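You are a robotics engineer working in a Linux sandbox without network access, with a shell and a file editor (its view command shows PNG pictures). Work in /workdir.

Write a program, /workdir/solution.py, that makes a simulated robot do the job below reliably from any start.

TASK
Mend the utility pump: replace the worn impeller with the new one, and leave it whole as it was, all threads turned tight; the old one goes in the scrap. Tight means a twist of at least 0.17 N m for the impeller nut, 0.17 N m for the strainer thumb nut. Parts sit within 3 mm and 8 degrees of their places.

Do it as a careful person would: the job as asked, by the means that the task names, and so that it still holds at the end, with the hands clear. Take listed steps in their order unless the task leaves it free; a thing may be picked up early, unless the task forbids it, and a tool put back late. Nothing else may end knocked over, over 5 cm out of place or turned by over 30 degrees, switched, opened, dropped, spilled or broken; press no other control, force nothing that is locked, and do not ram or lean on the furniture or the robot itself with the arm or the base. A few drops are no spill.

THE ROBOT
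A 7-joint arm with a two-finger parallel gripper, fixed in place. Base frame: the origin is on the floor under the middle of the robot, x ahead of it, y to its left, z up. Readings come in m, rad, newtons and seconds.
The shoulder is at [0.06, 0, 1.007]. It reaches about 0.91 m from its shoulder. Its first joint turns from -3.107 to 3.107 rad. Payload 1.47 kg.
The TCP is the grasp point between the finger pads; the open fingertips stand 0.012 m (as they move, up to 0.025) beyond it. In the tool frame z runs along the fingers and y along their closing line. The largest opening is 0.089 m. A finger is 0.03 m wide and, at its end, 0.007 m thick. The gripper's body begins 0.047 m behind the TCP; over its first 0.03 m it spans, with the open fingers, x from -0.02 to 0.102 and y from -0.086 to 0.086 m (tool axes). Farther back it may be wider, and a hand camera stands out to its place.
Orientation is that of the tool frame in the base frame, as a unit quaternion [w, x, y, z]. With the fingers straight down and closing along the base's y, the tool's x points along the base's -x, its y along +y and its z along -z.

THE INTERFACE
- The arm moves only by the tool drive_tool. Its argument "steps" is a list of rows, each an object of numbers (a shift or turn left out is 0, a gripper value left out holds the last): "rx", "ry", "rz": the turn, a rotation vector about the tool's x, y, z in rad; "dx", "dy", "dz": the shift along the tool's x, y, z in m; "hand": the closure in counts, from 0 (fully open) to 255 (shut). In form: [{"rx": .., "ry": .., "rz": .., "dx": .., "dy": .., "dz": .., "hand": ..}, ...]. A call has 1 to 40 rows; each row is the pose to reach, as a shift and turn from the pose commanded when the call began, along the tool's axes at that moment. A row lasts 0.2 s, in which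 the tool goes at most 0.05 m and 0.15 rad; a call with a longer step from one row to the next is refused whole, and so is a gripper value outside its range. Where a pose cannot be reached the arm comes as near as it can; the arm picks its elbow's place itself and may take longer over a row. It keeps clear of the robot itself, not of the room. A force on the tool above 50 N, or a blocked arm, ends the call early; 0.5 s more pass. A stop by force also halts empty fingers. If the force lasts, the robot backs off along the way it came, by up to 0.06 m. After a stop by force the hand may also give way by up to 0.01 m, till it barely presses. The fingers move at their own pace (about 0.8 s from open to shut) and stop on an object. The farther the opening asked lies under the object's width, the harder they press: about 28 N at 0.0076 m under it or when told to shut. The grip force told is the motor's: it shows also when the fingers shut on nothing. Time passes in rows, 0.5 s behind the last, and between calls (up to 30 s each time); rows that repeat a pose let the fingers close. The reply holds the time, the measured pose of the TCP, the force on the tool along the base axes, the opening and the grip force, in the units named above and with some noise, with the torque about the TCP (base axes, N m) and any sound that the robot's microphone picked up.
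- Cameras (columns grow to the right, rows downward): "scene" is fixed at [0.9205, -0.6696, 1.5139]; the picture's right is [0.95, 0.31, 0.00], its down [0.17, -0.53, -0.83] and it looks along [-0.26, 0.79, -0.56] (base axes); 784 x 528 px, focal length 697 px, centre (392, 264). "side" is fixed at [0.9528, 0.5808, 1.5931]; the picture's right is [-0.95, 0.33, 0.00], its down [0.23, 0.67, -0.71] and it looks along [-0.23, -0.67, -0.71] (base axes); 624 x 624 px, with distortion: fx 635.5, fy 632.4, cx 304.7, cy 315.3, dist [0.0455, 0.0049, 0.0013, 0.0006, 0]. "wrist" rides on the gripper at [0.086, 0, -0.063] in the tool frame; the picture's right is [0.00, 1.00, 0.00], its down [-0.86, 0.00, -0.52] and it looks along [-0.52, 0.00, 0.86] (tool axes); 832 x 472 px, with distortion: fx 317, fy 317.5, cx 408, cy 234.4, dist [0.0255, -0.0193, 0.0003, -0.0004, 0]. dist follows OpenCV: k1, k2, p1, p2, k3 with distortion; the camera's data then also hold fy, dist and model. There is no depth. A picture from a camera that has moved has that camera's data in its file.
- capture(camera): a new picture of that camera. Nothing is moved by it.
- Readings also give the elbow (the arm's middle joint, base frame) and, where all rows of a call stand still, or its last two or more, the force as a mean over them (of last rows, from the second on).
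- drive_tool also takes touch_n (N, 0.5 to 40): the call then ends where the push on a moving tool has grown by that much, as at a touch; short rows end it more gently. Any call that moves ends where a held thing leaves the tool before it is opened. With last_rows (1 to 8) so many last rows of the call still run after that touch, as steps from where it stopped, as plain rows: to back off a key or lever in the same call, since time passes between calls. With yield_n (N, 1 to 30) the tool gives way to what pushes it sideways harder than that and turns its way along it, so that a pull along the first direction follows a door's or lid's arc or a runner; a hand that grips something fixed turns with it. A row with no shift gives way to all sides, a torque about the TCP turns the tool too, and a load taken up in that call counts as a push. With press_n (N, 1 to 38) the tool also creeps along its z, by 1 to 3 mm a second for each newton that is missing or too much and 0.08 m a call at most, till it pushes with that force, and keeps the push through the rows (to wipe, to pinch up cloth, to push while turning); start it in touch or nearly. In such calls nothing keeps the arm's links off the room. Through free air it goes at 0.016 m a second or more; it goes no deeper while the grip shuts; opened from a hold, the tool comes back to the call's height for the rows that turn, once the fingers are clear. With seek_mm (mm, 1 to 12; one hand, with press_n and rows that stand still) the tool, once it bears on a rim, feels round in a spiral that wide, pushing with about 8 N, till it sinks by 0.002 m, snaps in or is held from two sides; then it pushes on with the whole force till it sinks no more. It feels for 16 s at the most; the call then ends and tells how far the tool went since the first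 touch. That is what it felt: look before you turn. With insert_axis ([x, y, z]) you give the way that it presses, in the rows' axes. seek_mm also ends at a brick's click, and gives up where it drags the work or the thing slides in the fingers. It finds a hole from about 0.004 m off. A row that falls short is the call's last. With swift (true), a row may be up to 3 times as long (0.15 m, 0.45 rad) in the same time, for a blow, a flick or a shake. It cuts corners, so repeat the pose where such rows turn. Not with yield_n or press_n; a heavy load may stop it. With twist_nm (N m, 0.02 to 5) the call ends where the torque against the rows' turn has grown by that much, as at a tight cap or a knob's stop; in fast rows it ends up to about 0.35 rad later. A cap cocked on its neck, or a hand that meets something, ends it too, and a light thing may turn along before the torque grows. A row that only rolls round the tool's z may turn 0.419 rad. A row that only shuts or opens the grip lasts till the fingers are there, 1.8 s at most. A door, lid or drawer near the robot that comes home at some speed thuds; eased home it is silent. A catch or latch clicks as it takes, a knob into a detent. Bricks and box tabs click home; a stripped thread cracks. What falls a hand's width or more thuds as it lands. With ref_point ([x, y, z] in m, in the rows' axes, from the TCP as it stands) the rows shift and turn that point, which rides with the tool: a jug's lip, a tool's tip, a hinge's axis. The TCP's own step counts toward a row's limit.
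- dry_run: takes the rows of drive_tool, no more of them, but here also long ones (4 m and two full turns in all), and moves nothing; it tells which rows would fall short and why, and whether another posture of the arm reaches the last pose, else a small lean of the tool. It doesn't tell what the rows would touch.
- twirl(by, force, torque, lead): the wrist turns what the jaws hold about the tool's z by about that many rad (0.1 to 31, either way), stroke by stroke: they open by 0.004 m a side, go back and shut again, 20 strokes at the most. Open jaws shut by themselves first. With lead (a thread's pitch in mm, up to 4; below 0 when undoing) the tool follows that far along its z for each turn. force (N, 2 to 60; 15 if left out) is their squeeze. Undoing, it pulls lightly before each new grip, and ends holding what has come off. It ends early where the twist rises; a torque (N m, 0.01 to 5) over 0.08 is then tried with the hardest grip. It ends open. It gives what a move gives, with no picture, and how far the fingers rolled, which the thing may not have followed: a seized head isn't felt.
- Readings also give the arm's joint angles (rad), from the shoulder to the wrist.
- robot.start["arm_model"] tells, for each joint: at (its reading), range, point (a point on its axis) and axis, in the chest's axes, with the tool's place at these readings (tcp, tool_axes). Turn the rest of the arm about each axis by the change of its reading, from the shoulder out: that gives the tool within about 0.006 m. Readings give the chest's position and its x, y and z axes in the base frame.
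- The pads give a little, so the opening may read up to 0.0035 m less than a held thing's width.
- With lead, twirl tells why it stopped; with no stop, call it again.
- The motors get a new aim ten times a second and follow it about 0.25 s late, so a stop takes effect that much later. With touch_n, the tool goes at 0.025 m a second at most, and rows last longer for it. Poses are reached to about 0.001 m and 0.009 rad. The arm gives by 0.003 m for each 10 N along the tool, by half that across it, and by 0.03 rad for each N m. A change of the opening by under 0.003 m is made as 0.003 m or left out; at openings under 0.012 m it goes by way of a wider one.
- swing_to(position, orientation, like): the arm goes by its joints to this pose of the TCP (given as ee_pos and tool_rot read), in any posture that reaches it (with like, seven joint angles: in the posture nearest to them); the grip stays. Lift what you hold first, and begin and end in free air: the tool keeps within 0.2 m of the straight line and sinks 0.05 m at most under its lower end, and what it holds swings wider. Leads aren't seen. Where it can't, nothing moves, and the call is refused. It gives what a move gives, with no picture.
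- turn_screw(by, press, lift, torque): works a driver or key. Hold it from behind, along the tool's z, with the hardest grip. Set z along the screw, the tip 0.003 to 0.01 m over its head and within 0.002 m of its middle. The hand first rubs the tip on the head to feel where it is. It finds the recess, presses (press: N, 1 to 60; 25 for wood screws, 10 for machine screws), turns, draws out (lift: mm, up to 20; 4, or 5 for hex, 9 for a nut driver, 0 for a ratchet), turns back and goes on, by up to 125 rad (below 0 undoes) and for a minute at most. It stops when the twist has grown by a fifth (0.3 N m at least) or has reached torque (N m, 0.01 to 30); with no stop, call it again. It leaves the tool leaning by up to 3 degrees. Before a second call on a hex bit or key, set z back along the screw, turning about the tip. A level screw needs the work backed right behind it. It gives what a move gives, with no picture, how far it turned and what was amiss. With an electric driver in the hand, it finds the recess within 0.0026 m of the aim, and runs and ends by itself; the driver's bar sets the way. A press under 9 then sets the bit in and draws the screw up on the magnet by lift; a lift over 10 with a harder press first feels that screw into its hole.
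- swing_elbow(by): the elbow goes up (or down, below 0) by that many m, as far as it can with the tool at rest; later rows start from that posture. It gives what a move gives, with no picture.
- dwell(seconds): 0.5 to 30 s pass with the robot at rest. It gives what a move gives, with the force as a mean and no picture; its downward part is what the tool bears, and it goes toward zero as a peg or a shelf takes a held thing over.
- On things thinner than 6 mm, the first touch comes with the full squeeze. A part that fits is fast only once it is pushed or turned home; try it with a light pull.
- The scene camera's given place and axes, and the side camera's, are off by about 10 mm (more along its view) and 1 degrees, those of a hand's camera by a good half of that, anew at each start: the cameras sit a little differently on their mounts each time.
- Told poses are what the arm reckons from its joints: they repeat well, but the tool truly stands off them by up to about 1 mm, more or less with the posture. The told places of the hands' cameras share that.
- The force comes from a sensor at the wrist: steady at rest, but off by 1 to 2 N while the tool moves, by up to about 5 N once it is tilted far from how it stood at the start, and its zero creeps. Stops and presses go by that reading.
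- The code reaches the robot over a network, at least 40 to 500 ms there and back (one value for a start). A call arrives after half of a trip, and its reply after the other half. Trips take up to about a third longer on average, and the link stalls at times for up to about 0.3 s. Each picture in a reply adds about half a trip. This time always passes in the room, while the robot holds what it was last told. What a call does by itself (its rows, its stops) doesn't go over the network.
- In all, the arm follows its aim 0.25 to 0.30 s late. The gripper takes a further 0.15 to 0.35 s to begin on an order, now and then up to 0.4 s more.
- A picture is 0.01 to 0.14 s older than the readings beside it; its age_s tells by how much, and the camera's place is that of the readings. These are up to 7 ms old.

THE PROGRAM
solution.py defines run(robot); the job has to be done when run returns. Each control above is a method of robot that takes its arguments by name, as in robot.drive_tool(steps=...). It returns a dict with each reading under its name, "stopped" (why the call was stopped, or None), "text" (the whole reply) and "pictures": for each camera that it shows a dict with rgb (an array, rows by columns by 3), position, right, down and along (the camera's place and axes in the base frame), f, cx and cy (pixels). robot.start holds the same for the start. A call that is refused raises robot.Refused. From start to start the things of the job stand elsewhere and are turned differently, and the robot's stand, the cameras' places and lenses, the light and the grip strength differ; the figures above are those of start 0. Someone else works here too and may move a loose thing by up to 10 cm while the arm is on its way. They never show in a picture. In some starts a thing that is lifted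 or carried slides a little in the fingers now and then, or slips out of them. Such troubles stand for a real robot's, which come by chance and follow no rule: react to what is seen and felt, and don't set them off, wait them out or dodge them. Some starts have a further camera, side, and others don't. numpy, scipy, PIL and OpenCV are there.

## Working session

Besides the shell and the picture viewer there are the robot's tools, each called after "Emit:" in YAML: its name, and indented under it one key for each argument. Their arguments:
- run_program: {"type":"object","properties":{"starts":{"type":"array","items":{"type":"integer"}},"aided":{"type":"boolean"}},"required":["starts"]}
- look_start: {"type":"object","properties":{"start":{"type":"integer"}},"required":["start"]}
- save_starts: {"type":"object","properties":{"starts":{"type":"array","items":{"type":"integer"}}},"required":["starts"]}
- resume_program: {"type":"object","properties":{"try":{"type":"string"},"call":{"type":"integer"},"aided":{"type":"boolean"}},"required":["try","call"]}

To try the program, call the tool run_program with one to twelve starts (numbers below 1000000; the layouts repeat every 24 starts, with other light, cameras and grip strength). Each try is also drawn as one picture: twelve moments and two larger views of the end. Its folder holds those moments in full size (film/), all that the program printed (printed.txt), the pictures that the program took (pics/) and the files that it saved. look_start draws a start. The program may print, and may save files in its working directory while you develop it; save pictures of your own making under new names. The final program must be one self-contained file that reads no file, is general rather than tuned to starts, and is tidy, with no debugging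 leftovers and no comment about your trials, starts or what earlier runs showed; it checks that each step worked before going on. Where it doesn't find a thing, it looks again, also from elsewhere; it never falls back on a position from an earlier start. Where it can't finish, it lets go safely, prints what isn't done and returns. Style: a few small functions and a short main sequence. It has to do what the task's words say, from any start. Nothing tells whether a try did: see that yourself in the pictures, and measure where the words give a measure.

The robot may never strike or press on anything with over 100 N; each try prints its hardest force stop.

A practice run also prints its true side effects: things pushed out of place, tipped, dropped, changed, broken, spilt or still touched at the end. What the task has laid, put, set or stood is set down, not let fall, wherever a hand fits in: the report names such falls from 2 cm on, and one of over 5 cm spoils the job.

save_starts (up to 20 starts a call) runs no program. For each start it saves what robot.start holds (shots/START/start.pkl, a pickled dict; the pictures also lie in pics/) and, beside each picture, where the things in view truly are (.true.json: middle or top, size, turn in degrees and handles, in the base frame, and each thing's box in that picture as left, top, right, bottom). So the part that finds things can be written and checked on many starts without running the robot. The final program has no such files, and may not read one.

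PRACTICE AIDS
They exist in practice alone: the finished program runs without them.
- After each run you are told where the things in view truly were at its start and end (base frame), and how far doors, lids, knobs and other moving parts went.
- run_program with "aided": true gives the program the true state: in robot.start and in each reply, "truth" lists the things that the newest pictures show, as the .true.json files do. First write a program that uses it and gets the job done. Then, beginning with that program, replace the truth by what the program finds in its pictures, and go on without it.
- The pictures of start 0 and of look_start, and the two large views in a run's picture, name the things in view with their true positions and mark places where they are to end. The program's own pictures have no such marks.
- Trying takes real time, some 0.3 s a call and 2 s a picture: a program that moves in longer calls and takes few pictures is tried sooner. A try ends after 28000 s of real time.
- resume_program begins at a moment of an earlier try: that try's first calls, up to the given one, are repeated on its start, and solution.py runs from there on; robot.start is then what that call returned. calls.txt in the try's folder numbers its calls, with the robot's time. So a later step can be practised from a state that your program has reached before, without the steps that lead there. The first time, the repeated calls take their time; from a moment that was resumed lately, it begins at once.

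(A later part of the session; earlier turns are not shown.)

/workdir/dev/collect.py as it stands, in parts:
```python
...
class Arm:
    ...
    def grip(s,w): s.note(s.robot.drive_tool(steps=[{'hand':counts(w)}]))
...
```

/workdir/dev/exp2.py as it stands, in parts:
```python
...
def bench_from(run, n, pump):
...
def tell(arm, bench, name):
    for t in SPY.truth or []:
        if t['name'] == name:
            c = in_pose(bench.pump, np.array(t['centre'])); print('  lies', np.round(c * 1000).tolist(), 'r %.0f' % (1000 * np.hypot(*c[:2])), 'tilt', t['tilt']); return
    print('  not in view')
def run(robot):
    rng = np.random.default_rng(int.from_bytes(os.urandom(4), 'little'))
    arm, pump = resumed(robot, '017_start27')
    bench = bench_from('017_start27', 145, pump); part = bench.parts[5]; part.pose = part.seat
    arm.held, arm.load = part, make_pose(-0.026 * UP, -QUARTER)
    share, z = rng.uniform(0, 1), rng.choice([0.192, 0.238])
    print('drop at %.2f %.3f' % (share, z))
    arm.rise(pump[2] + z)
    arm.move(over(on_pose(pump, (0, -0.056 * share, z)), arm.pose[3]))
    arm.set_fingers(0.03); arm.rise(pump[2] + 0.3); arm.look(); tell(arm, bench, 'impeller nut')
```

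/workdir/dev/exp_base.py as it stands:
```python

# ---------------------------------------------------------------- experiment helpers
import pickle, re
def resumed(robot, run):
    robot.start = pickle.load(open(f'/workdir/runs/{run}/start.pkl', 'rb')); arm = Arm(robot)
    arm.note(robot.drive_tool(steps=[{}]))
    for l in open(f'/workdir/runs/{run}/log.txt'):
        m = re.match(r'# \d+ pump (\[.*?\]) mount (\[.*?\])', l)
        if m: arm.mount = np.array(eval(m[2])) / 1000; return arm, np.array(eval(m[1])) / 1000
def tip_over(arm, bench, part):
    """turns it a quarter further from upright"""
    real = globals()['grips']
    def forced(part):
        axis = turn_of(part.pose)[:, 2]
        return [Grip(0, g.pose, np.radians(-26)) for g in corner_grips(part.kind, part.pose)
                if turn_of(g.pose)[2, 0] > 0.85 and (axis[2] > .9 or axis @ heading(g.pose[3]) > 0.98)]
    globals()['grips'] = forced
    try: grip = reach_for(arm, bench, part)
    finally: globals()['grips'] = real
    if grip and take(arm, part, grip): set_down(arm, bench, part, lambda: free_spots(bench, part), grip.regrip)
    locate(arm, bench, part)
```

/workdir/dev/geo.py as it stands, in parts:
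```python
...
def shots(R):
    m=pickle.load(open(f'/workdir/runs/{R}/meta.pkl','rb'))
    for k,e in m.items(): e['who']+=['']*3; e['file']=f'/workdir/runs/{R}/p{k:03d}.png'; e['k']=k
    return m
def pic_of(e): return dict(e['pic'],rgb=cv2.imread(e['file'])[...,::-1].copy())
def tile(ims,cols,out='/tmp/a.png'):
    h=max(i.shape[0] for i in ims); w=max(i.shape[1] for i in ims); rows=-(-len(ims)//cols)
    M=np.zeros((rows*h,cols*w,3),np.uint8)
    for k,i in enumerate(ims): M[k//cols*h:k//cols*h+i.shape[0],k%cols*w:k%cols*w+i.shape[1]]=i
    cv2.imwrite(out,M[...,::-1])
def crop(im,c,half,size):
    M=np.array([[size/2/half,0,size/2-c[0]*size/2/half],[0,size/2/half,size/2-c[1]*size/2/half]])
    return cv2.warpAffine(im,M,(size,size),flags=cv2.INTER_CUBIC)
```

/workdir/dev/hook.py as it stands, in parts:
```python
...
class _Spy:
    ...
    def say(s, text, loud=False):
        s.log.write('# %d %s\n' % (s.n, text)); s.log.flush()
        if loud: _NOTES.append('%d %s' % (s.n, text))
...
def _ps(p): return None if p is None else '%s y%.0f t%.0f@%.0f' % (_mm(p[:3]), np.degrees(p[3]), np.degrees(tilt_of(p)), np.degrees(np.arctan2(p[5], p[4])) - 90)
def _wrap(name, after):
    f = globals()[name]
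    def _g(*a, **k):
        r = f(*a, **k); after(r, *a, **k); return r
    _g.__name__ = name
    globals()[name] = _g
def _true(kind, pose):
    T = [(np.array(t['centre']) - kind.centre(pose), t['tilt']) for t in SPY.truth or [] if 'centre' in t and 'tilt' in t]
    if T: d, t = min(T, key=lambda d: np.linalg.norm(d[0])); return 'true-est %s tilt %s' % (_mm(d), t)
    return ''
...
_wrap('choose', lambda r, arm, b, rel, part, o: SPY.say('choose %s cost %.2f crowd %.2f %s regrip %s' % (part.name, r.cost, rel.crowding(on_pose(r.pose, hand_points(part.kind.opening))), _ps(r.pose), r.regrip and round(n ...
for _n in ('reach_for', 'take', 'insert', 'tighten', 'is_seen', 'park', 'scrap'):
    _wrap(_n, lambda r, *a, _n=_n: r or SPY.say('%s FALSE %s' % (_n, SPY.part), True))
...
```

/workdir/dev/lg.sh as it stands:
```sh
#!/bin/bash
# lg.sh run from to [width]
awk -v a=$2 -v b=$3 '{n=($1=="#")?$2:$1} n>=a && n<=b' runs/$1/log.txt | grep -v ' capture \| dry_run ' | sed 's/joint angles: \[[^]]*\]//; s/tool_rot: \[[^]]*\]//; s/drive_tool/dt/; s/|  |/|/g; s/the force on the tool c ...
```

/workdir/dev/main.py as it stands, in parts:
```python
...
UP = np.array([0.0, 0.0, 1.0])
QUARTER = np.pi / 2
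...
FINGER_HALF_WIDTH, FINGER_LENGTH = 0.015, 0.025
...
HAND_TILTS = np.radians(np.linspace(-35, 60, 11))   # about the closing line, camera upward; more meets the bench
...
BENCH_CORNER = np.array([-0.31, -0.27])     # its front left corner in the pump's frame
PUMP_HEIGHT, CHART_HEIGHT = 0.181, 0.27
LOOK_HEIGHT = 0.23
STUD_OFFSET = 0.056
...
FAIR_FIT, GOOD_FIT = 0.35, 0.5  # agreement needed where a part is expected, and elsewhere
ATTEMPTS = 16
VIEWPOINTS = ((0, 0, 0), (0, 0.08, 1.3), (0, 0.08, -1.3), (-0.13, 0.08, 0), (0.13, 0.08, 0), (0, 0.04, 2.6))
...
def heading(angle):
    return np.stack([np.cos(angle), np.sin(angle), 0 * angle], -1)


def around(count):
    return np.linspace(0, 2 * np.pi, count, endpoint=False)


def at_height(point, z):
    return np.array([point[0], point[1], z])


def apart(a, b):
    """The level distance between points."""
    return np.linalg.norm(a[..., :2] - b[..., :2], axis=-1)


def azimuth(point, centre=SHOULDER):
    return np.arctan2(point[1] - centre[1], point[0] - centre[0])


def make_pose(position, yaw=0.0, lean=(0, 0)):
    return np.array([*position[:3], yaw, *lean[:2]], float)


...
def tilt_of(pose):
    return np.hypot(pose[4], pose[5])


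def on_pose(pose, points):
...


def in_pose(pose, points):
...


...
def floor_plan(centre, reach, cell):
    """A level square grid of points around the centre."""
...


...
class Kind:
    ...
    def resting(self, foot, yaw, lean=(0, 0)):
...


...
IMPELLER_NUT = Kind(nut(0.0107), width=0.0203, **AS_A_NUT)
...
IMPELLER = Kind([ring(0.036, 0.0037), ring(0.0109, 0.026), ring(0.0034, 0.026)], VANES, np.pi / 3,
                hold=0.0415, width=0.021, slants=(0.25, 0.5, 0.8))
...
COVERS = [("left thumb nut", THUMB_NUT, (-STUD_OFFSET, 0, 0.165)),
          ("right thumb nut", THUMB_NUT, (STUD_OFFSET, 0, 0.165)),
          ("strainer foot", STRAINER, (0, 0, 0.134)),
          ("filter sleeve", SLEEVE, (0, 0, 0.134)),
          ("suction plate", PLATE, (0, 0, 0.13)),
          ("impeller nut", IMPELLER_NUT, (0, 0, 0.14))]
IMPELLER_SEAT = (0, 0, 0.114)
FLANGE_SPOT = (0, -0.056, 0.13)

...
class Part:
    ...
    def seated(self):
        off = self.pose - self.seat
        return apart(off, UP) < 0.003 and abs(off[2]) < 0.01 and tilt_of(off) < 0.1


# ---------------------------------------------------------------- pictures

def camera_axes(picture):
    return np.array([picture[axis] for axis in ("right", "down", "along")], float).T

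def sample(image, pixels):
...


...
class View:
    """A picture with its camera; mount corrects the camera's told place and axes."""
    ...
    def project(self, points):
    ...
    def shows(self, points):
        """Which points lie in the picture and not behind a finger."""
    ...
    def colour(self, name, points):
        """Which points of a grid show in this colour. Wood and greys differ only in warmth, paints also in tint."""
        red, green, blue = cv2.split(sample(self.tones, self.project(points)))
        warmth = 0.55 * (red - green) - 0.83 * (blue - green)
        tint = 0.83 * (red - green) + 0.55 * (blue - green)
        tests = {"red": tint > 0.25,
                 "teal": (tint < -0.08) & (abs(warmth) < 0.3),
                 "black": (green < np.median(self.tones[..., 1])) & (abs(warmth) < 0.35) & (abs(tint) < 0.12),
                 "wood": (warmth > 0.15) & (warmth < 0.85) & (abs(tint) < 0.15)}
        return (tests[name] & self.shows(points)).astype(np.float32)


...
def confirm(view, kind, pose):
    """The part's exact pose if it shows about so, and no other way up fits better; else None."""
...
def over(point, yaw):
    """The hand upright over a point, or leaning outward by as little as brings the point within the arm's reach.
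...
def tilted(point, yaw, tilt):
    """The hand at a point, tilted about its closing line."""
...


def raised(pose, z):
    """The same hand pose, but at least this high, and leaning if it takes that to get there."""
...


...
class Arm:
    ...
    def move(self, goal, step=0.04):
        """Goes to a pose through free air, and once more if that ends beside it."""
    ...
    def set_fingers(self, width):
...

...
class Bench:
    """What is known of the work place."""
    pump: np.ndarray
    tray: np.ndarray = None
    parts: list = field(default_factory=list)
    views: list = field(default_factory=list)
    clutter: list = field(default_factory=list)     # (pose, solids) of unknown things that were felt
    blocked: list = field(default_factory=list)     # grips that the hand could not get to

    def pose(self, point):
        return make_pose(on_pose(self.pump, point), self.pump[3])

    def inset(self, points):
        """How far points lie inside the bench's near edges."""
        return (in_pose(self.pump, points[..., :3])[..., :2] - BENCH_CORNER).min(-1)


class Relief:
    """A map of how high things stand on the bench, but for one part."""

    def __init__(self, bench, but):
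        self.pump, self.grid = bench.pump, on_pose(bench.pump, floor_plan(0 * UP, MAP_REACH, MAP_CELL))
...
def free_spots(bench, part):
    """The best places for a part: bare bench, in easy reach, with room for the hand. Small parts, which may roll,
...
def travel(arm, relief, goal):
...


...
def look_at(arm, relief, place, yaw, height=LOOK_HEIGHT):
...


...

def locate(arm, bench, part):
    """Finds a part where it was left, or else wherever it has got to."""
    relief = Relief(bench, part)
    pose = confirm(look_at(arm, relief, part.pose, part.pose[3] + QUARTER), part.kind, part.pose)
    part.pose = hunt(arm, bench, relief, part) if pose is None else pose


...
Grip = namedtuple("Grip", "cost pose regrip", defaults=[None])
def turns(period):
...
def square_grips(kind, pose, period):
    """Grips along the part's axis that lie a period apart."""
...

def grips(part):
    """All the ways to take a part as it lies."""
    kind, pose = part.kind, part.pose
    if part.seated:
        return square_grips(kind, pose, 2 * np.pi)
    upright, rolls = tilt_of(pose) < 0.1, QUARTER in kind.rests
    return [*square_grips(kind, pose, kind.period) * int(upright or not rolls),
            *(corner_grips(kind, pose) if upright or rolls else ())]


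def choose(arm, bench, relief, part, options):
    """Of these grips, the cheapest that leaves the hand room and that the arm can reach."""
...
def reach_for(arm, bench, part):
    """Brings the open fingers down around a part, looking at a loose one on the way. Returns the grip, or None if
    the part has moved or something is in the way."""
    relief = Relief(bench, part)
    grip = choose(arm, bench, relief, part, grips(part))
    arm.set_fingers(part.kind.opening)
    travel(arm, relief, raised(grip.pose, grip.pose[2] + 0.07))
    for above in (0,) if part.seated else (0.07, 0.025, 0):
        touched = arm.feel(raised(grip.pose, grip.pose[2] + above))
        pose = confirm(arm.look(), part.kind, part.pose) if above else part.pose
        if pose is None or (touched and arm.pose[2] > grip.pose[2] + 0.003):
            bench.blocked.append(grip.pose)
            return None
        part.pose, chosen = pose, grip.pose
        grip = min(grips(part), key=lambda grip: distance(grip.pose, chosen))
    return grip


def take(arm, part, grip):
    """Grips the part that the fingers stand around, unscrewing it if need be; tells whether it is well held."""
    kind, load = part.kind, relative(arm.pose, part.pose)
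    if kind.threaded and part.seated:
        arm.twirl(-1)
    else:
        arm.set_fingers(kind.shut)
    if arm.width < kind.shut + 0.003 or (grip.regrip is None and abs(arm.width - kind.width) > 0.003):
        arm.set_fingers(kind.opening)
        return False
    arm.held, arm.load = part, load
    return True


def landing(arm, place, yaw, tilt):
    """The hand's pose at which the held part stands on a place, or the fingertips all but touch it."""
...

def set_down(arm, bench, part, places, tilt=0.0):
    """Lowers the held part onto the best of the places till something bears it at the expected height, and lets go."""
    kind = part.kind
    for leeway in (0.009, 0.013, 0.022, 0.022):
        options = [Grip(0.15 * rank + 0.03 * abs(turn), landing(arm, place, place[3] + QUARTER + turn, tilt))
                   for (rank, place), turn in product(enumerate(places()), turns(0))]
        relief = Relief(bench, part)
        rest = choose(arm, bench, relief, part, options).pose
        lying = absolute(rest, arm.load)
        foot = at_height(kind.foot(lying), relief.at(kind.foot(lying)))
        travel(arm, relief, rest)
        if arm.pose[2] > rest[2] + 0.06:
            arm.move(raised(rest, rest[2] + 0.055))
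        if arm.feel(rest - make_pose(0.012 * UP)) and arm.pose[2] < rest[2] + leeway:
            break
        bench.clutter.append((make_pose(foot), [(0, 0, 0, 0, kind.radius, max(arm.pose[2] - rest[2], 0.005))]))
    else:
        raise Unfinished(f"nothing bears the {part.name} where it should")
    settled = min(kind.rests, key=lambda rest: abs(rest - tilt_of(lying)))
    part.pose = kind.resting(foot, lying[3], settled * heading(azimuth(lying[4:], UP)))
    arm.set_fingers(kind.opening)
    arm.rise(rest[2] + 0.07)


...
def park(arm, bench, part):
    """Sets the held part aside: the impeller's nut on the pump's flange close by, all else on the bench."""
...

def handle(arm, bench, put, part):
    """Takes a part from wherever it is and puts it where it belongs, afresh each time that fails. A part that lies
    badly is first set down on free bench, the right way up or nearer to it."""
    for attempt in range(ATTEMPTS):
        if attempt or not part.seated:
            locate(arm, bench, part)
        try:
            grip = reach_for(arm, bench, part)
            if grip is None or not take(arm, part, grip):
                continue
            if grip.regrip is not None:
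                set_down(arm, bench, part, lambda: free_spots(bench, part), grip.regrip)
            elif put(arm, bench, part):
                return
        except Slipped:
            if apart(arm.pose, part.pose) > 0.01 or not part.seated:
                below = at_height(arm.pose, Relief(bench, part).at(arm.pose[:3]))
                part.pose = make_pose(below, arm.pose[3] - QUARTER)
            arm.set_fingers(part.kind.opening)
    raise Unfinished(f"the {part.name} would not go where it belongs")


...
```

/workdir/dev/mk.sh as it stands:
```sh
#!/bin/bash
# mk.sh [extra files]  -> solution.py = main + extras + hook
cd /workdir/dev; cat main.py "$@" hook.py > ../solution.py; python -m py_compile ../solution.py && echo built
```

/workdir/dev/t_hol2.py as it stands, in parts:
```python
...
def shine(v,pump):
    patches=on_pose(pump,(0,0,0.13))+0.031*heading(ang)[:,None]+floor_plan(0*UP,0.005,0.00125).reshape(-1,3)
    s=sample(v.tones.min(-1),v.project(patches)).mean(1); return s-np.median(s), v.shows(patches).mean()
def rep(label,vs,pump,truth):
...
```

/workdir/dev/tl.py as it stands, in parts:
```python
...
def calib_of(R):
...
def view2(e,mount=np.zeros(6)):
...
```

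```bash
cd /workdir/dev; cat > t_hol3.py <<'EOF'
from tl import *
ang=around(90)
def steel(v,pts,floor):
    red,green,blue=cv2.split(sample(v.tones,v.project(pts)))
    warmth = 0.55 * (red - green) - 0.83 * (blue - green)
    tint = 0.83 * (red - green) + 0.55 * (blue - green)
    return warmth,tint,green
def ringpts(pump): return on_pose(pump,(0,0,0.13))+0.031*heading(ang)[:,None]+floor_plan(0*UP,0.005,0.00125).reshape(-1,3)
def q(x): return '%5.2f..%5.2f'%tuple(np.percentile(x,[15,85]))
for R in sorted(g.split('/')[-1] for g in glob.glob('/workdir/runs/017_*')):
    M=shots(R); pump,mount=calib_of(R)
    for e in M.values():
        if (e['part']=='new impeller' and 'is_seen' in e['who']) or (e['part']=='impeller nut' and 'check_place' in e['who'] and R[:3]=='017'):
            v=view2(e,mount); T=[t for t in e['truth'] if t['name']=='impeller nut'][0]
            c=np.array(T['centre'])+0.007*UP
            w,t,g=steel(v,c+0.007*heading(ang)[:,None],0); W,Tt,G=steel(v,ringpts(pump),0)
            fw,ft,fg=steel(v,on_pose(pump,(0,0,.13))+0.048*heading(ang)[:,None],0)
            print(R[4:],e['part'][:3],'nut w',q(w),'t',q(t),'g',q(g),'| ring w',q(W),'t',q(Tt),'g',q(G),'| flange w',q(fw),'t',q(ft),'g',q(fg),'med %.1f'%np.median(v.tones[...,1]))
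EOF
python t_hol3.py
```

```text
start27 imp nut w  0.34.. 0.37 t  0.03.. 0.04 g  4.54.. 4.58 | ring w  0.06.. 0.58 t  0.02.. 0.31 g  2.41.. 2.91 | flange w  0.12.. 0.23 t -0.18..-0.09 g  3.53.. 3.69 med 4.5
start27 new nut w  0.30.. 0.34 t  0.04.. 0.04 g  4.54.. 4.60 | ring w -0.11.. 0.11 t -0.01.. 0.14 g  2.47.. 3.48 | flange w  0.17.. 0.23 t -0.13..-0.08 g  3.68.. 3.87 med 4.7
start28 imp nut w  0.40.. 0.41 t -0.01.. 0.00 g  4.82.. 4.85 | ring w  0.14.. 0.75 t  0.03.. 0.30 g  2.53.. 3.26 | flange w  0.00.. 0.28 t -0.21.. 0.00 g  0.00.. 4.31 med 4.6
start28 new nut w  0.32.. 0.35 t -0.02..-0.01 g  4.88.. 4.98 | ring w -0.16.. 0.18 t -0.01.. 0.12 g  2.56.. 3.79 | flange w  0.02.. 0.26 t -0.18..-0.09 g  3.76.. 4.77 med 4.6
start29 imp nut w  0.31.. 0.33 t -0.02..-0.02 g  4.85.. 4.93 | ring w  0.08.. 0.65 t -0.03.. 0.25 g  2.48.. 3.44 | flange w  0.00.. 0.24 t -0.23..-0.08 g  3.29.. 4.13 med 4.8
start29 new nut w  0.27.. 0.27 t -0.02..-0.01 g  5.03.. 5.05 | ring w -0.11.. 0.14 t -0.09.. 0.08 g  2.61.. 3.88 | flange w  0.07.. 0.23 t -0.18..-0.10 g  3.95.. 4.34 med 5.0
start32 imp nut w  0.34.. 0.36 t  0.01.. 0.01 g  4.65.. 4.71 | ring w  0.11.. 0.67 t -0.02.. 0.29 g  2.51.. 3.11 | flange w  0.16.. 0.24 t -0.19..-0.12 g  3.71.. 3.90 med 4.5
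start32 new nut w  0.01.. 0.01 t  0.01.. 0.01 g  5.51.. 5.52 | ring w -0.26..-0.03 t -0.02.. 0.11 g  2.93.. 4.87 | flange w -0.01.. 0.20 t -0.17..-0.08 g  3.84.. 5.07 med 4.7
start33 imp nut w  0.40.. 0.41 t  0.02.. 0.03 g  4.71.. 4.76 | ring w  0.14.. 0.71 t  0.02.. 0.31 g  2.50.. 3.16 | flange w  0.00.. 0.28 t -0.18.. 0.00 g  0.00.. 3.86 med 4.5
start33 new nut w -0.00.. 0.00 t -0.00.. 0.00 g  5.58.. 5.58 | ring w -0.25.. 0.03 t  0.00.. 0.12 g  2.97.. 4.47 | flange w -0.00.. 0.25 t -0.15..-0.07 g  3.88.. 5.12 med 4.7
start34 imp nut w  0.00.. 0.32 t -0.04..-0.02 g  5.04.. 5.46 | ring w  0.11.. 0.62 t  0.03.. 0.24 g  2.54.. 4.26 | flange w -0.04.. 0.25 t -0.25..-0.03 g  0.64.. 4.85 med 4.6
start35 imp nut w  0.29.. 0.31 t -0.01..-0.00 g  5.00.. 5.06 | ring w  0.16.. 0.72 t -0.02.. 0.23 g  2.60.. 3.42 | flange w  0.13.. 0.22 t -0.18..-0.12 g  3.98.. 4.15 med 4.8
start35 new nut w  0.00.. 0.00 t -0.00.. 0.00 g  5.58.. 5.58 | ring w -0.29.. 0.05 t -0.03.. 0.09 g  2.97.. 4.58 | flange w -0.08.. 0.16 t -0.16..-0.08 g  3.94.. 5.10 med 4.8
start36 imp nut w -0.00.. 0.00 t -0.00.. 0.00 g  5.58.. 5.58 | ring w  0.12.. 0.62 t -0.03.. 0.17 g  2.72.. 4.45 | flange w -0.05.. 0.19 t -0.25.. 0.00 g  0.00.. 4.94 med 4.7
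start36 new nut w  0.22.. 0.27 t -0.03..-0.03 g  5.32.. 5.44 | ring w -0.26.. 0.11 t -0.05.. 0.08 g  2.68.. 4.31 | flange w -0.03.. 0.23 t -0.20..-0.11 g  3.95.. 5.08 med 4.8
start38 imp nut w  0.32.. 0.36 t -0.03..-0.01 g  4.83.. 5.08 | ring w  0.11.. 0.72 t  0.01.. 0.26 g  2.53.. 3.26 | flange w  0.12.. 0.23 t -0.20..-0.07 g  3.14.. 4.04 med 4.6
start38 new nut w -0.00.. 0.00 t -0.00.. 0.00 g  5.57.. 5.58 | ring w -0.22.. 0.08 t -0.02.. 0.10 g  3.01.. 4.39 | flange w -0.02.. 0.19 t -0.18..-0.09 g  3.95.. 5.13 med 4.9
start41 imp nut w -0.00.. 0.00 t -0.00.. 0.00 g  5.57.. 5.58 | ring w  0.09.. 0.53 t  0.02.. 0.21 g  2.87.. 4.50 | flange w -0.07.. 0.23 t -0.19..-0.08 g  3.84.. 5.03 med 4.7
start41 new nut w -0.00.. 0.00 t -0.00.. 0.00 g  5.50.. 5.50 | ring w -0.33..-0.05 t  0.01.. 0.10 g  2.97.. 4.86 | flange w -0.06.. 0.00 t -0.15..-0.05 g  4.83.. 5.06 med 4.7
start42 imp nut w  0.37.. 0.41 t -0.01..-0.00 g  4.85.. 5.03 | ring w  0.12.. 0.74 t  0.00.. 0.29 g  2.52.. 3.37 | flange w  0.00.. 0.30 t -0.21.. 0.00 g  0.00.. 4.63 med 4.5
start42 new nut w  0.00.. 0.00 t -0.00.. 0.00 g  5.58.. 5.58 | ring w -0.18.. 0.08 t  0.00.. 0.12 g  2.98.. 4.20 | flange w  0.04.. 0.27 t -0.15..-0.07 g  3.93.. 5.10 med 4.8
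start46 imp nut w  0.30.. 0.32 t -0.00.. 0.01 g  4.63.. 4.69 | ring w  0.10.. 0.62 t  0.01.. 0.26 g  2.49.. 3.12 | flange w  0.08.. 0.19 t -0.20..-0.12 g  3.72.. 3.89 med 4.6
start46 new nut w -0.02..-0.01 t -0.01..-0.00 g  5.55.. 5.56 | ring w -0.25.. 0.04 t -0.02.. 0.11 g  2.69.. 3.71 | flange w -0.05.. 0.17 t -0.17..-0.09 g  3.82.. 4.56 med 4.7
```

```bash
cd /workdir/dev; python - <<'EOF'
s=open('t_hol2.py').read()
s=s.replace("    s=sample(v.tones.min(-1),v.project(patches)).mean(1); return s-np.median(s), v.shows(patches).mean()",
"""    red,green,blue=cv2.split(sample(v.tones,v.project(patches)))
    warmth = 0.55 * (red - green) - 0.83 * (blue - green)
    tint = 0.83 * (red - green) + 0.55 * (blue - green)
    m=(green>np.median(v.tones[...,1])-float(sys.argv[1]))&(abs(tint-0.02)<0.07)&(abs(warmth-0.2)<0.25)
    return m.mean(1), 1""").replace('from tl import *','from tl import *\nimport sys')
open('t_hol2.py','w').write(s)
EOF
python t_hol2.py 0.8 | cut -c1-110
```

```text
019 max 0.99 az 332 centroid 332 ['0.99'] shown 1.00 true r 31 az 335
020 max 0.78 az 264 centroid 262 ['0.78'] shown 1.00 true r 32 az 265
024 max 0.96 az 288 centroid 289 ['0.96'] shown 1.00 true r 31 az 287
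022 max 0.00 az 0 centroid 0 ['0.00'] shown 1.00 true r 51 az 288
023 max 0.00 az 0 centroid 0 ['0.00'] shown 1.00 
025 max 0.00 az 0 centroid 0 ['0.00'] shown 1.00 
46 213 max 0.70 az 252 centroid 251 ['0.96', '0.68', '0.47'] shown 1.00 true r 34 az 248
46 369 max 0.65 az 252 centroid 251 ['0.58', '0.80', '0.62'] shown 1.00 true r 34 az 248
46 389 max 0.43 az 248 centroid 251 ['0.60', '0.28', '0.43'] shown 1.00 true r 34 az 248
46 413 max 0.43 az 252 centroid 251 ['0.28', '0.35', '0.79'] shown 1.00 true r 34 az 248
013_start24 new max 0.43 az 308 centroid 309 ['0.43'] shown 1.00 true r 342 az 173
013_start28 new max 0.30 az 116 centroid 115 ['0.30'] shown 1.00 true r 343 az 173
013_start29 new max 0.07 az 272 centroid 276 ['0.07'] shown 1.00 true r 323 az 183
013_start30 new max 0.27 az 308 centroid 307 ['0.27'] shown 1.00 true r 292 az 217
013_start31 new max 0.22 az 264 centroid 227 ['0.22'] shown 1.00 true r 294 az 66
013_start34 new max 0.15 az 16 centroid 298 ['0.15'] shown 1.00 true r 342 az 173
013_start37 new max 0.27 az 76 centroid 64 ['0.27'] shown 1.00 true r 300 az 217
013_start39 new max 0.05 az 8 centroid 67 ['0.05'] shown 1.00 true r 340 az 173
013_start41 new max 0.21 az 88 centroid 42 ['0.21'] shown 1.00 
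013_start45 new max 0.21 az 348 centroid 345 ['0.21'] shown 1.00 true r 342 az 172
017_start27 imp max 0.00 az 0 centroid 0 ['0.00'] shown 1.00 true r 55 az 224
017_start27 new max 0.12 az 276 centroid 280 ['0.12'] shown 1.00 true r 55 az 224
017_start28 imp max 0.00 az 0 centroid 0 ['0.00'] shown 1.00 true r 56 az 224
017_start28 new max 0.30 az 4 centroid 5 ['0.30'] shown 1.00 true r 56 az 224
017_start29 imp max 0.01 az 24 centroid 24 ['0.01'] shown 1.00 true r 56 az 226
017_start29 new max 0.00 az 0 centroid 0 ['0.00'] shown 1.00 true r 56 az 226
017_start32 imp max 0.00 az 0 centroid 0 ['0.00'] shown 1.00 true r 57 az 224
017_start32 new max 0.20 az 128 centroid 162 ['0.20'] shown 1.00 true r 57 az 224
017_start33 imp max 0.00 az 0 centroid 0 ['0.00'] shown 1.00 true r 55 az 224
017_start33 new max 0.11 az 236 centroid 205 ['0.11'] shown 1.00 true r 55 az 224
017_start34 imp max 0.25 az 320 centroid 346 ['0.25'] shown 1.00 true r 55 az 223
017_start35 imp max 0.00 az 0 centroid 0 ['0.00'] shown 1.00 true r 55 az 225
017_start35 new max 0.04 az 128 centroid 129 ['0.04'] shown 1.00 true r 55 az 225
017_start36 imp max 0.28 az 320 centroid 355 ['0.28'] shown 1.00 true r 57 az 226
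017_start36 new max 0.15 az 244 centroid 242 ['0.15'] shown 1.00 true r 57 az 226
017_start38 imp max 0.00 az 0 centroid 0 ['0.00'] shown 1.00 true r 58 az 224
017_start38 new max 0.10 az 236 centroid 282 ['0.10'] shown 1.00 true r 58 az 224
017_start41 imp max 0.10 az 76 centroid 62 ['0.10'] shown 1.00 true r 54 az 180
017_start41 new max 0.20 az 308 centroid 31 ['0.20'] shown 1.00 true r 54 az 180
017_start42 imp max 0.11 az 4 centroid 3 ['0.11'] shown 1.00 true r 57 az 270
017_start42 new max 0.10 az 284 centroid 285 ['0.10'] shown 1.00 true r 57 az 270
017_start46 imp max 0.00 az 0 centroid 0 ['0.00'] shown 1.00 true r 56 az 225
017_start46 new max 0.00 az 0 centroid 0 ['0.00'] shown 1.00 true r 56 az 225
```

```bash
cd /workdir/dev; python - <<'EOF'
s=open('main.py').read()
def rep(a,b):
    global s
    assert s.count(a)==1,(s.count(a),a)
    s=s.replace(a,b)
rep('PUMP_HEIGHT, CHART_HEIGHT = 0.181, 0.27\n','PUMP_HEIGHT, FLANGE_HEIGHT, CHART_HEIGHT = 0.181, 0.13, 0.27\n')
rep('FLANGE_SPOT = (0, -0.056, 0.13)','FLANGE_SPOT = (0, -0.056, FLANGE_HEIGHT)')
rep('''        return apart(off, UP) < 0.003 and abs(off[2]) < 0.01 and tilt_of(off) < 0.1
''','''        return apart(off, UP) < 0.003 and abs(off[2]) < 0.01 and tilt_of(off) < 0.1

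    @property
    def sunk(self):
        """Whether this is the impeller's nut, down among the vanes."""
        return self.kind is IMPELLER_NUT and 0.012 < apart(self.kind.centre(self.pose), self.seat) < 0.042
''')
rep('''        tests = {"red": tint > 0.25,
                 "teal": (tint < -0.08) & (abs(warmth) < 0.3),
                 "black": (green < np.median(self.tones[..., 1])) & (abs(warmth) < 0.35) & (abs(tint) < 0.12),
''','''        light = green - np.median(self.tones[..., 1])
        tests = {"red": tint > 0.25,
                 "teal": (tint < -0.08) & (abs(warmth) < 0.3),
                 "black": (light < 0) & (abs(warmth) < 0.35) & (abs(tint) < 0.12),
                 "steel": (light > -0.8) & (abs(warmth - 0.2) < 0.25) & (abs(tint - 0.02) < 0.07),
''')
rep('''def locate(arm, bench, part):
    """Finds a part where it was left, or else wherever it has got to."""
    relief = Relief(bench, part)
    pose = confirm(look_at(arm, relief, part.pose, part.pose[3] + QUARTER), part.kind, part.pose)
''','''def look_among_vanes(arm, bench, relief):
    """The rough pose of the impeller's nut if its steel shows between the vanes and the housing's wall, else None."""
    centre, sides = on_pose(bench.pump, FLANGE_HEIGHT * UP), heading(around(90))
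    patches = centre + 0.03 * sides[:, None] + floor_plan(0 * UP, 0.005, 0.00125).reshape(-1, 3)
    views = [look_at(arm, relief, centre, azimuth(centre) + turn, 0.1) for turn in (-2.1, -0.7, 0.7, 2.1)]
    steel = np.mean([view.colour("steel", patches) for view in views], (0, 2))
    side = azimuth((steel * (sides @ sides[steel.argmax()] > 0.9)) @ sides, UP)
    pose = IMPELLER_NUT.resting(centre + 0.031 * heading(side) - 0.013 * UP, 0, QUARTER * heading(side + QUARTER))
    return pose if steel.max() > 0.3 else None


def locate(arm, bench, part):
    """Finds a part where it was left, or else wherever it has got to."""
    relief = Relief(bench, part)
    pose = confirm(look_at(arm, relief, part.pose, part.pose[3] + QUARTER), part.kind, part.pose)
    if part.sunk or (pose is None and part.kind is IMPELLER_NUT and apart(part.pose, part.seat) < 0.08):
        pose = look_among_vanes(arm, bench, relief)
''')
rep('''def grips(part):
    """All the ways to take a part as it lies."""
    kind, pose = part.kind, part.pose
    if part.seated:
        return square_grips(kind, pose, 2 * np.pi)
''','''def pinches(bench, part):
    """Grips with the fingertips just over the flange, for the top of a sunken nut; best along the housing's wall."""
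    point = at_height(part.kind.centre(part.pose), bench.pump[2] + FLANGE_HEIGHT + FINGER_LENGTH)
    return [Grip(abs(np.sin(turn)), tilted(point, azimuth(point, bench.pump) + turn, 0), 0.0) for turn in turns(0)]


def grips(bench, part):
    """All the ways to take a part as it lies."""
    kind, pose = part.kind, part.pose
    if part.seated:
        return square_grips(kind, pose, 2 * np.pi)
    if part.sunk:
        return pinches(bench, part)
''')
rep('grip = choose(arm, bench, relief, part, grips(part))','grip = choose(arm, bench, relief, part, grips(bench, part))')
rep('grip = min(grips(part), key','grip = min(grips(bench, part), key')
rep('for above in (0,) if part.seated else (0.07, 0.025, 0):','for above in (0,) if part.seated or part.sunk else (0.07, 0.025, 0):')
rep('''def take(arm, part, grip):''','''def take(arm, bench, part, grip):''')
rep('''        arm.set_fingers(kind.opening)
        return False
''','''        arm.set_fingers(kind.opening)
        bench.blocked.append(grip.pose)
        return False
''')
rep('not take(arm, part, grip)','not take(arm, bench, part, grip)')
rep("# grips that the hand could not get to","# grips that did not come off")
open('main.py','w').write(s)
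h=open('hook.py').read()
h=h.replace("for _n in ('reach_for'","_wrap('look_among_vanes', lambda r, *a: SPY.say('vanes %s %s' % (_ps(r), '' if r is None else _true(IMPELLER_NUT, r)), True))\nfor _n in ('reach_for'")
open('hook.py','w').write(h)
e=open('exp2.py').read()
e=e[:e.index('def run(')]+'''def state(robot, run, n, index):
    arm, pump = resumed(robot, run)
    bench = bench_from(run, n, pump); return arm, bench, bench.parts[index]
'''
open('exp2.py','w').write(e)
open('exp3.py','w').write('''
def run(robot):
    arm, bench, part = state(robot, '017_start27', 145, 5)
    part.pose = bench.pose((0, -0.035, 0.128))
    handle(arm, bench, park, part); tell(arm, bench, 'impeller nut')
''')
EOF
./mk.sh exp_base.py exp2.py exp3.py
```

```text
built
```

Emit:
resume_program:
  try: "019_start27"
  call: 142
  aided: true

```text
start 27: the program crashed; ended at 1269 s after 373 calls; force stops 0; side effects: none; picture: runs/026_start27/film.png
truly, at the start (base frame, m): new impeller middle [0.457, 0.277, 0.753], turned 26.0 degrees; suction plate middle [0.559, 0.389, 0.881], turned -45.0 degrees; strainer foot middle [0.559, 0.389, 0.897], turned -45.0 degrees; strainer thumb nut middle [0.519, 0.429, 0.912], turned -45.0 degrees; strainer thumb nut middle [0.598, 0.349, 0.912], turned -45.0 degrees; scrap top [0.624, 0.173, 0.744], turned -109.0 degrees
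truly, at the end (base frame, m): new impeller middle [0.457, 0.277, 0.753], turned 26.0 degrees; suction plate middle [0.426, 0.574, 0.751], turned -45.0 degrees; inlet filter sleeve middle [0.389, 0.35, 0.752], turned -45.0 degrees; strainer foot middle [0.303, 0.452, 0.763], turned -45.0 degrees; impeller nut middle [0.591, 0.381, 0.867], turned -133.0 degrees; strainer thumb nut middle [0.419, 0.423, 0.747], turned 30.0 degrees; strainer thumb nut middle [0.528, 0.231, 0.747], turned -60.0 degrees; worn impeller middle [0.559, 0.389, 0.868], turned -15.0 degrees; scrap top [0.624, 0.173, 0.744], turned -109.0 degrees; pump leaflet middle [0.817, 0.414, 0.873], turned -50.0 degrees; scrap tray middle [0.624, 0.173, 0.752], turned -109.0 degrees
13 vanes [580.0, 376.5, 867.6] y0 t90@-29 true-est [0.9, 1.9, -0.6] tilt 88; 14 choose impeller nut; 18 left the tool: impeller nut ['handle']; 19 take FALSE impeller nut; 31 vanes [580.8, 378.1, 867.6] y0 t90@-25 true-est [1.9, 1.9, -0.6] tilt 87; 34 choose impeller nut; 38 take FALSE impeller nut; 51 vanes [581.0, 378.5, 867.6] y0 t90@-24 true-est [1.6, 2.3, -0.6] tilt 87; 55 choose impeller nut; 57 reach_for FALSE impeller nut; 69 vanes [581.2, 379.0, 867.6] y0 t90@-23 true-est [1.3, 1.7, -0.6] tilt 87; 75 choose impeller nut; 77 reach_for FALSE impeller nut; 89 vanes [581.1, 378.7, 867.6] y0 t90@-24 true-est [1.5, 2.1, -0.6] tilt 87; 97 choose impeller nut; 101 take FALSE impeller nut; 1
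real 515 s, cpu 11 s
Traceback (most recent call last):
  File "solution.py", line 1335, in run
    try: _run(SPY)
         ~~~~^^^^^
  File "solution.py", line 1266, in run
    handle(arm, bench, park, part); tell(arm, bench, 'impeller nut')
    ~~~~~~^^^^^^^^^^^^^^^^^^^^^^^^
  File "solution.py", line 1186, in handle
    raise Unfinished(f"the {part.name} would not go where it belongs")
<run_path>.Unfinished: the impeller nut would not go where it belongs
```

```bash
cd /workdir; dev/lg.sh 026_start27 13 102 200 | grep -v "look_at"; cd dev; python - <<'EOF'
from tl import *
M=shots('026_start27'); pump,mount=calib_of('017_start27'); ims=[]
for n in list(M)[:8]:
    e=M[n]; v=View(pic_of(e),mount); c=v.project(on_pose(pump,(0.015,0,.13))); ims.append(crop(v.picture['rgb'],c,110,400))
tile([(255*(i/255)**0.6).astype(np.uint8) for i in ims],4,'/tmp/b.png')
EOF
```

```text
# 13 vanes [580.0, 376.5, 867.6] y0 t90@-29 true-est [0.9, 1.9, -0.6] tilt 88
# 14 choose impeller nut cost 0.26 crowd 0.14 [586.1, 373.1, 894.9] y136 t0@-90 regrip 0.0
15 dt [impeller nut] set_fingers<reach_for  :: t: 838.2 | [0.5593, 0.3881, 0.97] | force: [0.6, -0.2, -0.5] |  width: 0.0372 | force: 0.0 | 
16 dt [impeller nut] move<travel<reach_for  :: t: 839.7 | [0.5858, 0.373, 0.9656] | force: [0.6, -0.3, -0.2] |  width: 0.0372 | force: 0.0 | 
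17 dt [impeller nut] feel<reach_for  :: t: 843.2 | [0.587, 0.372, 0.8947] | force: [0.6, 0.0, 0.0] |  width: 0.0372 | force: 0.1 | 
18 dt [impeller nut] set_fingers<take  :: t: 844.9 | [0.5876, 0.3735, 0.9012] | force: [0.7, -0.4, 0.8] |  width: 0.0 | force: 19.0 | stopped in row 1: the held thing left the tool
19 dt [impeller nut] set_fingers<take  :: t: 846.3 | [0.5874, 0.3737, 0.9006] | force: [0.5, -0.2, -0.5] |  width: 0.0381 | force: 0.1 | 
# 19 take FALSE impeller nut
# 22 confirm NONE at [580.0, 376.5, 867.6] y0 t90@-29 :: 0.31 [584.7, 379.5, 867.6] y0 t90@-33 / 0.42 [592.5, 379.9, 870.9] y0 t180@-90 true-est [2.9, 3.9, -0.6] tilt 87
# 31 vanes [580.8, 378.1, 867.6] y0 t90@-25 true-est [1.9, 1.9, -0.6] tilt 87
# 34 choose impeller nut cost 0.26 crowd 0.14 [587.1, 375.1, 894.9] y140 t0@-90 regrip 0.0
35 dt [impeller nut] move<travel<reach_for  :: t: 867.0 | [0.5872, 0.3751, 0.9652] | force: [0.8, -0.5, -0.4] |  width: 0.0381 | force: 0.0 | 
36 dt [impeller nut] feel<reach_for  :: t: 870.5 | [0.5871, 0.3754, 0.8944] | force: [0.3, 0.1, 0.3] |  width: 0.0381 | force: 0.0 | 
37 dt [impeller nut] set_fingers<take  :: t: 871.9 | [0.5882, 0.3764, 0.9009] | force: [0.7, -0.3, 7.9] |  width: 0.0 | force: 20.2 | 
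38 dt [impeller nut] set_fingers<take  :: t: 873.7 | [0.5881, 0.3764, 0.9012] | force: [0.8, -0.1, -0.6] |  width: 0.0381 | force: 0.1 | 
# 38 take FALSE impeller nut
# 42 confirm NONE at [580.8, 378.1, 867.6] y0 t90@-25 :: 0.27 [584.5, 383.9, 867.6] y0 t93@-33 / 0.45 [591.4, 376.0, 870.9] y0 t180@-90 true-est [1.9, 2.9, -0.6] tilt 87
# 51 vanes [581.0, 378.5, 867.6] y0 t90@-24 true-est [1.6, 2.3, -0.6] tilt 87
# 55 choose impeller nut cost 0.50 crowd 5.07 [587.4, 375.7, 894.9] y186 t0@90 regrip 0.0
56 dt [impeller nut] move<travel<reach_for  :: t: 895.6 | [0.5872, 0.3761, 0.9647] | force: [0.2, -0.3, -1.2] |  width: 0.0381 | force: 0.1 | 
57 dt [impeller nut] feel<reach_for  :: t: 897.5 | [0.5879, 0.3759, 0.9412] | force: [0.6, 0.3, -0.3] |  width: 0.0376 | force: 0.1 | stopped in row 1: touch
# 57 reach_for FALSE impeller nut
# 60 confirm NONE at [581.0, 378.5, 867.6] y0 t90@-24 :: 0.23 [582.5, 382.1, 867.6] y0 t95@-30 / 0.42 [591.5, 375.9, 870.9] y0 t180@-90 true-est [1.6, 2.3, -0.6] tilt 87
# 69 vanes [581.2, 379.0, 867.6] y0 t90@-23 true-est [1.3, 1.7, -0.6] tilt 87
# 75 choose impeller nut cost 0.87 crowd 5.17 [587.7, 376.3, 894.9] y97 t0@-90 regrip 0.0
76 dt [impeller nut] move<travel<reach_for  :: t: 920.6 | [0.588, 0.3759, 0.9649] | force: [0.6, -0.1, -0.2] |  width: 0.0381 | force: 0.0 | 
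77 dt [impeller nut] feel<reach_for  :: t: 923.7 | [0.5879, 0.3757, 0.9133] | force: [0.9, -0.4, -0.4] |  width: 0.0381 | force: 0.0 | stopped in row 2: touch
# 77 reach_for FALSE impeller nut
# 80 confirm NONE at [581.2, 379.0, 867.6] y0 t90@-23 :: 0.33 [585.5, 379.8, 867.6] y0 t77@-27 / 0.41 [589.4, 374.0, 870.9] y0 t180@-90 true-est [1.3, 1.7, -0.6] tilt 87
# 89 vanes [581.1, 378.7, 867.6] y0 t90@-24 true-est [1.5, 2.1, -0.6] tilt 87
# 97 choose impeller nut cost 0.26 crowd 0.14 [587.5, 375.9, 894.9] y141 t0@-90 regrip 0.0
98 dt [impeller nut] move<travel<reach_for  :: t: 944.0 | [0.5872, 0.3757, 0.9652] | force: [0.3, -0.4, -0.3] |  width: 0.0381 | force: 0.2 | 
99 dt [impeller nut] feel<reach_for  :: t: 947.4 | [0.5879, 0.3756, 0.8942] | force: [0.5, -0.1, -0.2] |  width: 0.0381 | force: 0.0 | 
100 dt [impeller nut] set_fingers<take  :: t: 949.0 | [0.5891, 0.3767, 0.901] | force: [0.3, -0.3, 7.0] |  width: 0.0 | force: 20.0 | 
101 dt [impeller nut] set_fingers<take  :: t: 951.4 | [0.589, 0.3767, 0.9013] | force: [0.8, -0.2, -0.9] |  width: 0.0381 | force: 0.0 | 
# 101 take FALSE impeller nut
```

View /tmp/b.png

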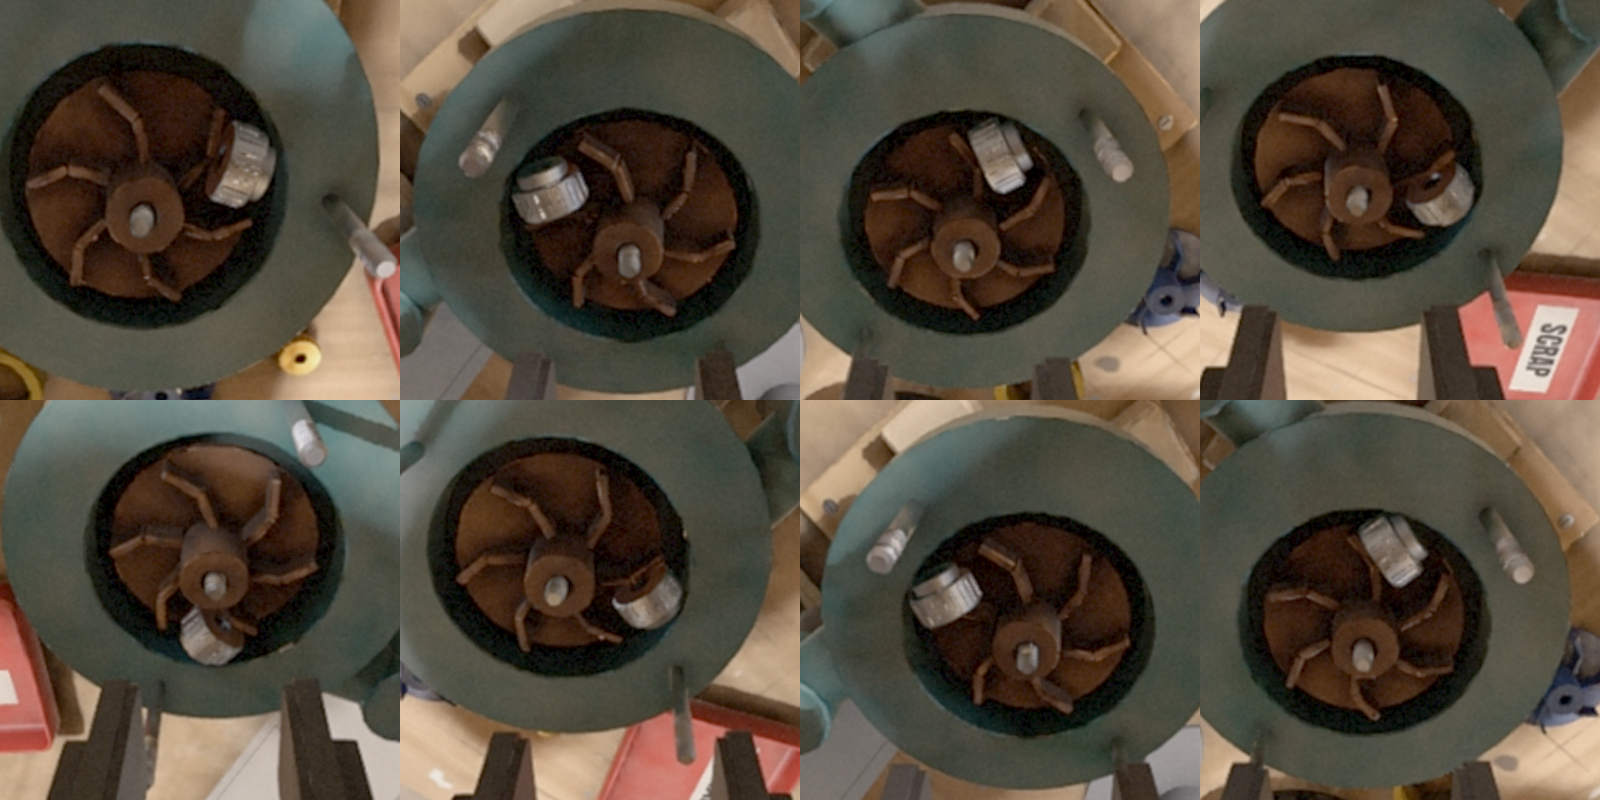

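```bash
cd /workdir/dev; python - <<'EOF'
s=open('main.py').read()
def rep(a,b):
    global s
    assert s.count(a)==1,(s.count(a),a)
    s=s.replace(a,b)
rep('''
    @property
    def sunk(self):
        """Whether this is the impeller's nut, down among the vanes."""
        return self.kind is IMPELLER_NUT and 0.012 < apart(self.kind.centre(self.pose), self.seat) < 0.042
''','')
rep('''        return (in_pose(self.pump, points[..., :3])[..., :2] - BENCH_CORNER).min(-1)
''','''        return (in_pose(self.pump, points[..., :3])[..., :2] - BENCH_CORNER).min(-1)

    def among_vanes(self, part):
        """Whether this is the impeller's nut, lying on an impeller in the housing."""
        inside = part.kind is IMPELLER_NUT and 0.012 < apart(part.kind.centre(part.pose), self.pump) < 0.042
        return inside and any(other.kind is IMPELLER and other.seated for other in self.parts)
''')
rep("    if part.sunk or (pose is None","    if bench.among_vanes(part) or (pose is None")
a=s.index('def pinches('); b=s.index('def grips(bench, part)'); s=s[:a]+s[b:]
rep('def grips(bench, part)','def grips(part)')
rep('''    if part.sunk:
        return pinches(bench, part)
''','')
s=s.replace('grips(bench, part)','grips(part)')
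rep('if part.seated or part.sunk else','if part.seated else')
rep('''def set_down(arm, bench, part, places, tilt=0.0):
    """Lowers the held part onto the best of the places till something bears it at the expected height, and lets go."""
    kind = part.kind
    for leeway in (0.009, 0.013, 0.022, 0.022):
        options = [Grip(0.15 * rank + 0.03 * abs(turn), landing(arm, place, place[3] + QUARTER + turn, tilt))
                   for (rank, place), turn in product(enumerate(places()), turns(0))]
        relief = Relief(bench, part)
        rest = choose(arm, bench, relief, part, options).pose
''','''def landings(arm, places, tilt):
    """All the ways to bring the held part down on the places, of which the first is the best."""
    return [Grip(0.15 * rank + 0.03 * abs(turn), landing(arm, place, place[3] + QUARTER + turn, tilt))
            for (rank, place), turn in product(enumerate(places), turns(0))]


def set_down(arm, bench, part, places, tilt=0.0):
    """Lowers the held part onto the best of the places till something bears it at the expected height, and lets go."""
    kind = part.kind
    for leeway in (0.009, 0.013, 0.022, 0.022):
        options, relief = landings(arm, places(), tilt), Relief(bench, part)
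        rest = choose(arm, bench, relief, part, options).pose
''')
rep('''def handle(arm, bench, put, part):''','''def tip_out(arm, bench, impeller):
    """Tilts the held impeller just over the bench, so that its nut slides off, and sets it aside."""
    relief, nut = Relief(bench, impeller), bench.parts[len(COVERS) - 1]
    options = landings(arm, free_spots(bench, impeller), HAND_TILTS[-1])
    tipped = choose(arm, bench, relief, impeller, options).pose + make_pose(0.012 * UP)
    level = tilted(tipped, tipped[3], 0)
    travel(arm, relief, level)
    for pose in (level, tipped, raised(level, level[2] + 0.02)):
        arm.move(pose, step=0.02)
    nut.pose = make_pose(at_height(tipped, bench.pump[2]), tipped[3] - QUARTER)
    nut.spot = nut.pose
    return park(arm, bench, impeller)


def free_nut(arm, bench, nut):
    """Gets a nut out from among the vanes by lifting the impeller out with it, on the side away from the camera.
    The new impeller is put back afterward."""
    *_, worn, new = bench.parts
    impeller = worn if worn.seated else new
    impeller.pose = make_pose(impeller.pose, over(impeller.pose, azimuth(bench.pump, nut.pose))[3] - QUARTER)
    handle(arm, bench, tip_out, impeller)
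    if impeller is new:
        handle(arm, bench, park, nut)
        handle(arm, bench, fit, new)


def handle(arm, bench, put, part):''')
rep('''            locate(arm, bench, part)
        try:
''','''            locate(arm, bench, part)
        if bench.among_vanes(part):
            free_nut(arm, bench, part)
            continue
        try:
''')
open('main.py','w').write(s)
EOF
sed -i 's/azimuth(bench.pump, nut.pose)/azimuth(bench.pump, nut.kind.centre(nut.pose))/' main.py; sed -i 's/^ATTEMPTS = 16/ATTEMPTS = 16/' main.py
cat > exp3.py <<'EOF'

ATTEMPTS = 5
def run(robot):
    arm, bench, part = state(robot, '017_start27', 145, 5)
    part.pose = bench.pose((0, -0.035, 0.128))
    handle(arm, bench, park, part); tell(arm, bench, 'impeller nut')
EOF
./mk.sh exp_base.py exp2.py exp3.py
```

```text
built
```

Emit:
resume_program:
  try: "019_start27"
  call: 142
  aided: true

```text
start 27: the program crashed; ended at 1165 s after 152 calls; force stops 0; side effects: su shaft nut on the floor; picture: runs/027_start27/film.png
truly, at the start (base frame, m): new impeller middle [0.457, 0.277, 0.753], turned 26.0 degrees; suction plate middle [0.559, 0.389, 0.881], turned -45.0 degrees; strainer foot middle [0.559, 0.389, 0.897], turned -45.0 degrees; strainer thumb nut middle [0.519, 0.429, 0.912], turned -45.0 degrees; strainer thumb nut middle [0.598, 0.349, 0.912], turned -45.0 degrees; scrap top [0.624, 0.173, 0.744], turned -109.0 degrees
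truly, at the end (base frame, m): new impeller middle [0.457, 0.277, 0.753], turned 26.0 degrees; suction plate middle [0.426, 0.574, 0.751], turned -45.0 degrees; inlet filter sleeve middle [0.389, 0.35, 0.752], turned -45.0 degrees; strainer foot middle [0.303, 0.452, 0.763], turned -45.0 degrees; impeller nut middle [-0.331, 0.781, 0.015], turned 170.0 degrees; strainer thumb nut middle [0.419, 0.423, 0.747], turned 30.0 degrees; strainer thumb nut middle [0.528, 0.231, 0.747], turned -60.0 degrees; worn impeller middle [0.31, 0.33, 0.753], turned -135.0 degrees; scrap top [0.624, 0.173, 0.744], turned -109.0 degrees; scrap tray middle [0.624, 0.173, 0.752], turned -109.0 degrees
13 vanes [579.9, 376.3, 867.6] y0 t90@-30 true-est [1.0, 2.2, -0.6] tilt 88; 23 heard: worn impeller ['tip_out', 'handle']; 47 inspect impeller nut 0.33; 56 inspect impeller nut 0.28; 64 inspect impeller nut 0.23; 80 inspect impeller nut 0.29; 89 inspect impeller nut 0.32; 100 inspect impeller nut 0.35; 123 inspect impeller nut 0.26; 131 inspect impeller nut 0.38; 138 inspect impeller nut 0.35; 145 inspect impeller nut 0.27; 152 inspect impeller nut 0.36
real 328 s, cpu 67 s
Traceback (most recent call last):
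  File "solution.py", line 1361, in run
    try: _run(SPY)
         ~~~~^^^^^
  File "solution.py", line 1292, in run
    handle(arm, bench, park, part); tell(arm, bench, 'impeller nut')
    ~~~~~~^^^^^^^^^^^^^^^^^^^^^^^^
  File "solution.py", line 1194, in handle
    locate(arm, bench, part)
    ~~~~~~^^^^^^^^^^^^^^^^^^
  File "solution.py", line 924, in locate
    part.pose = hunt(arm, bench, relief, part) if pose is None else pose
                ~~~~^^^^^^^^^^^^^^^^^^^^^^^^^^
  File "solution.py", line 903, in hunt
    raise Unfinished(f"the {part.name} is not to be seen")
<run_path>.Unfinished: the impeller nut is not to be seen
```

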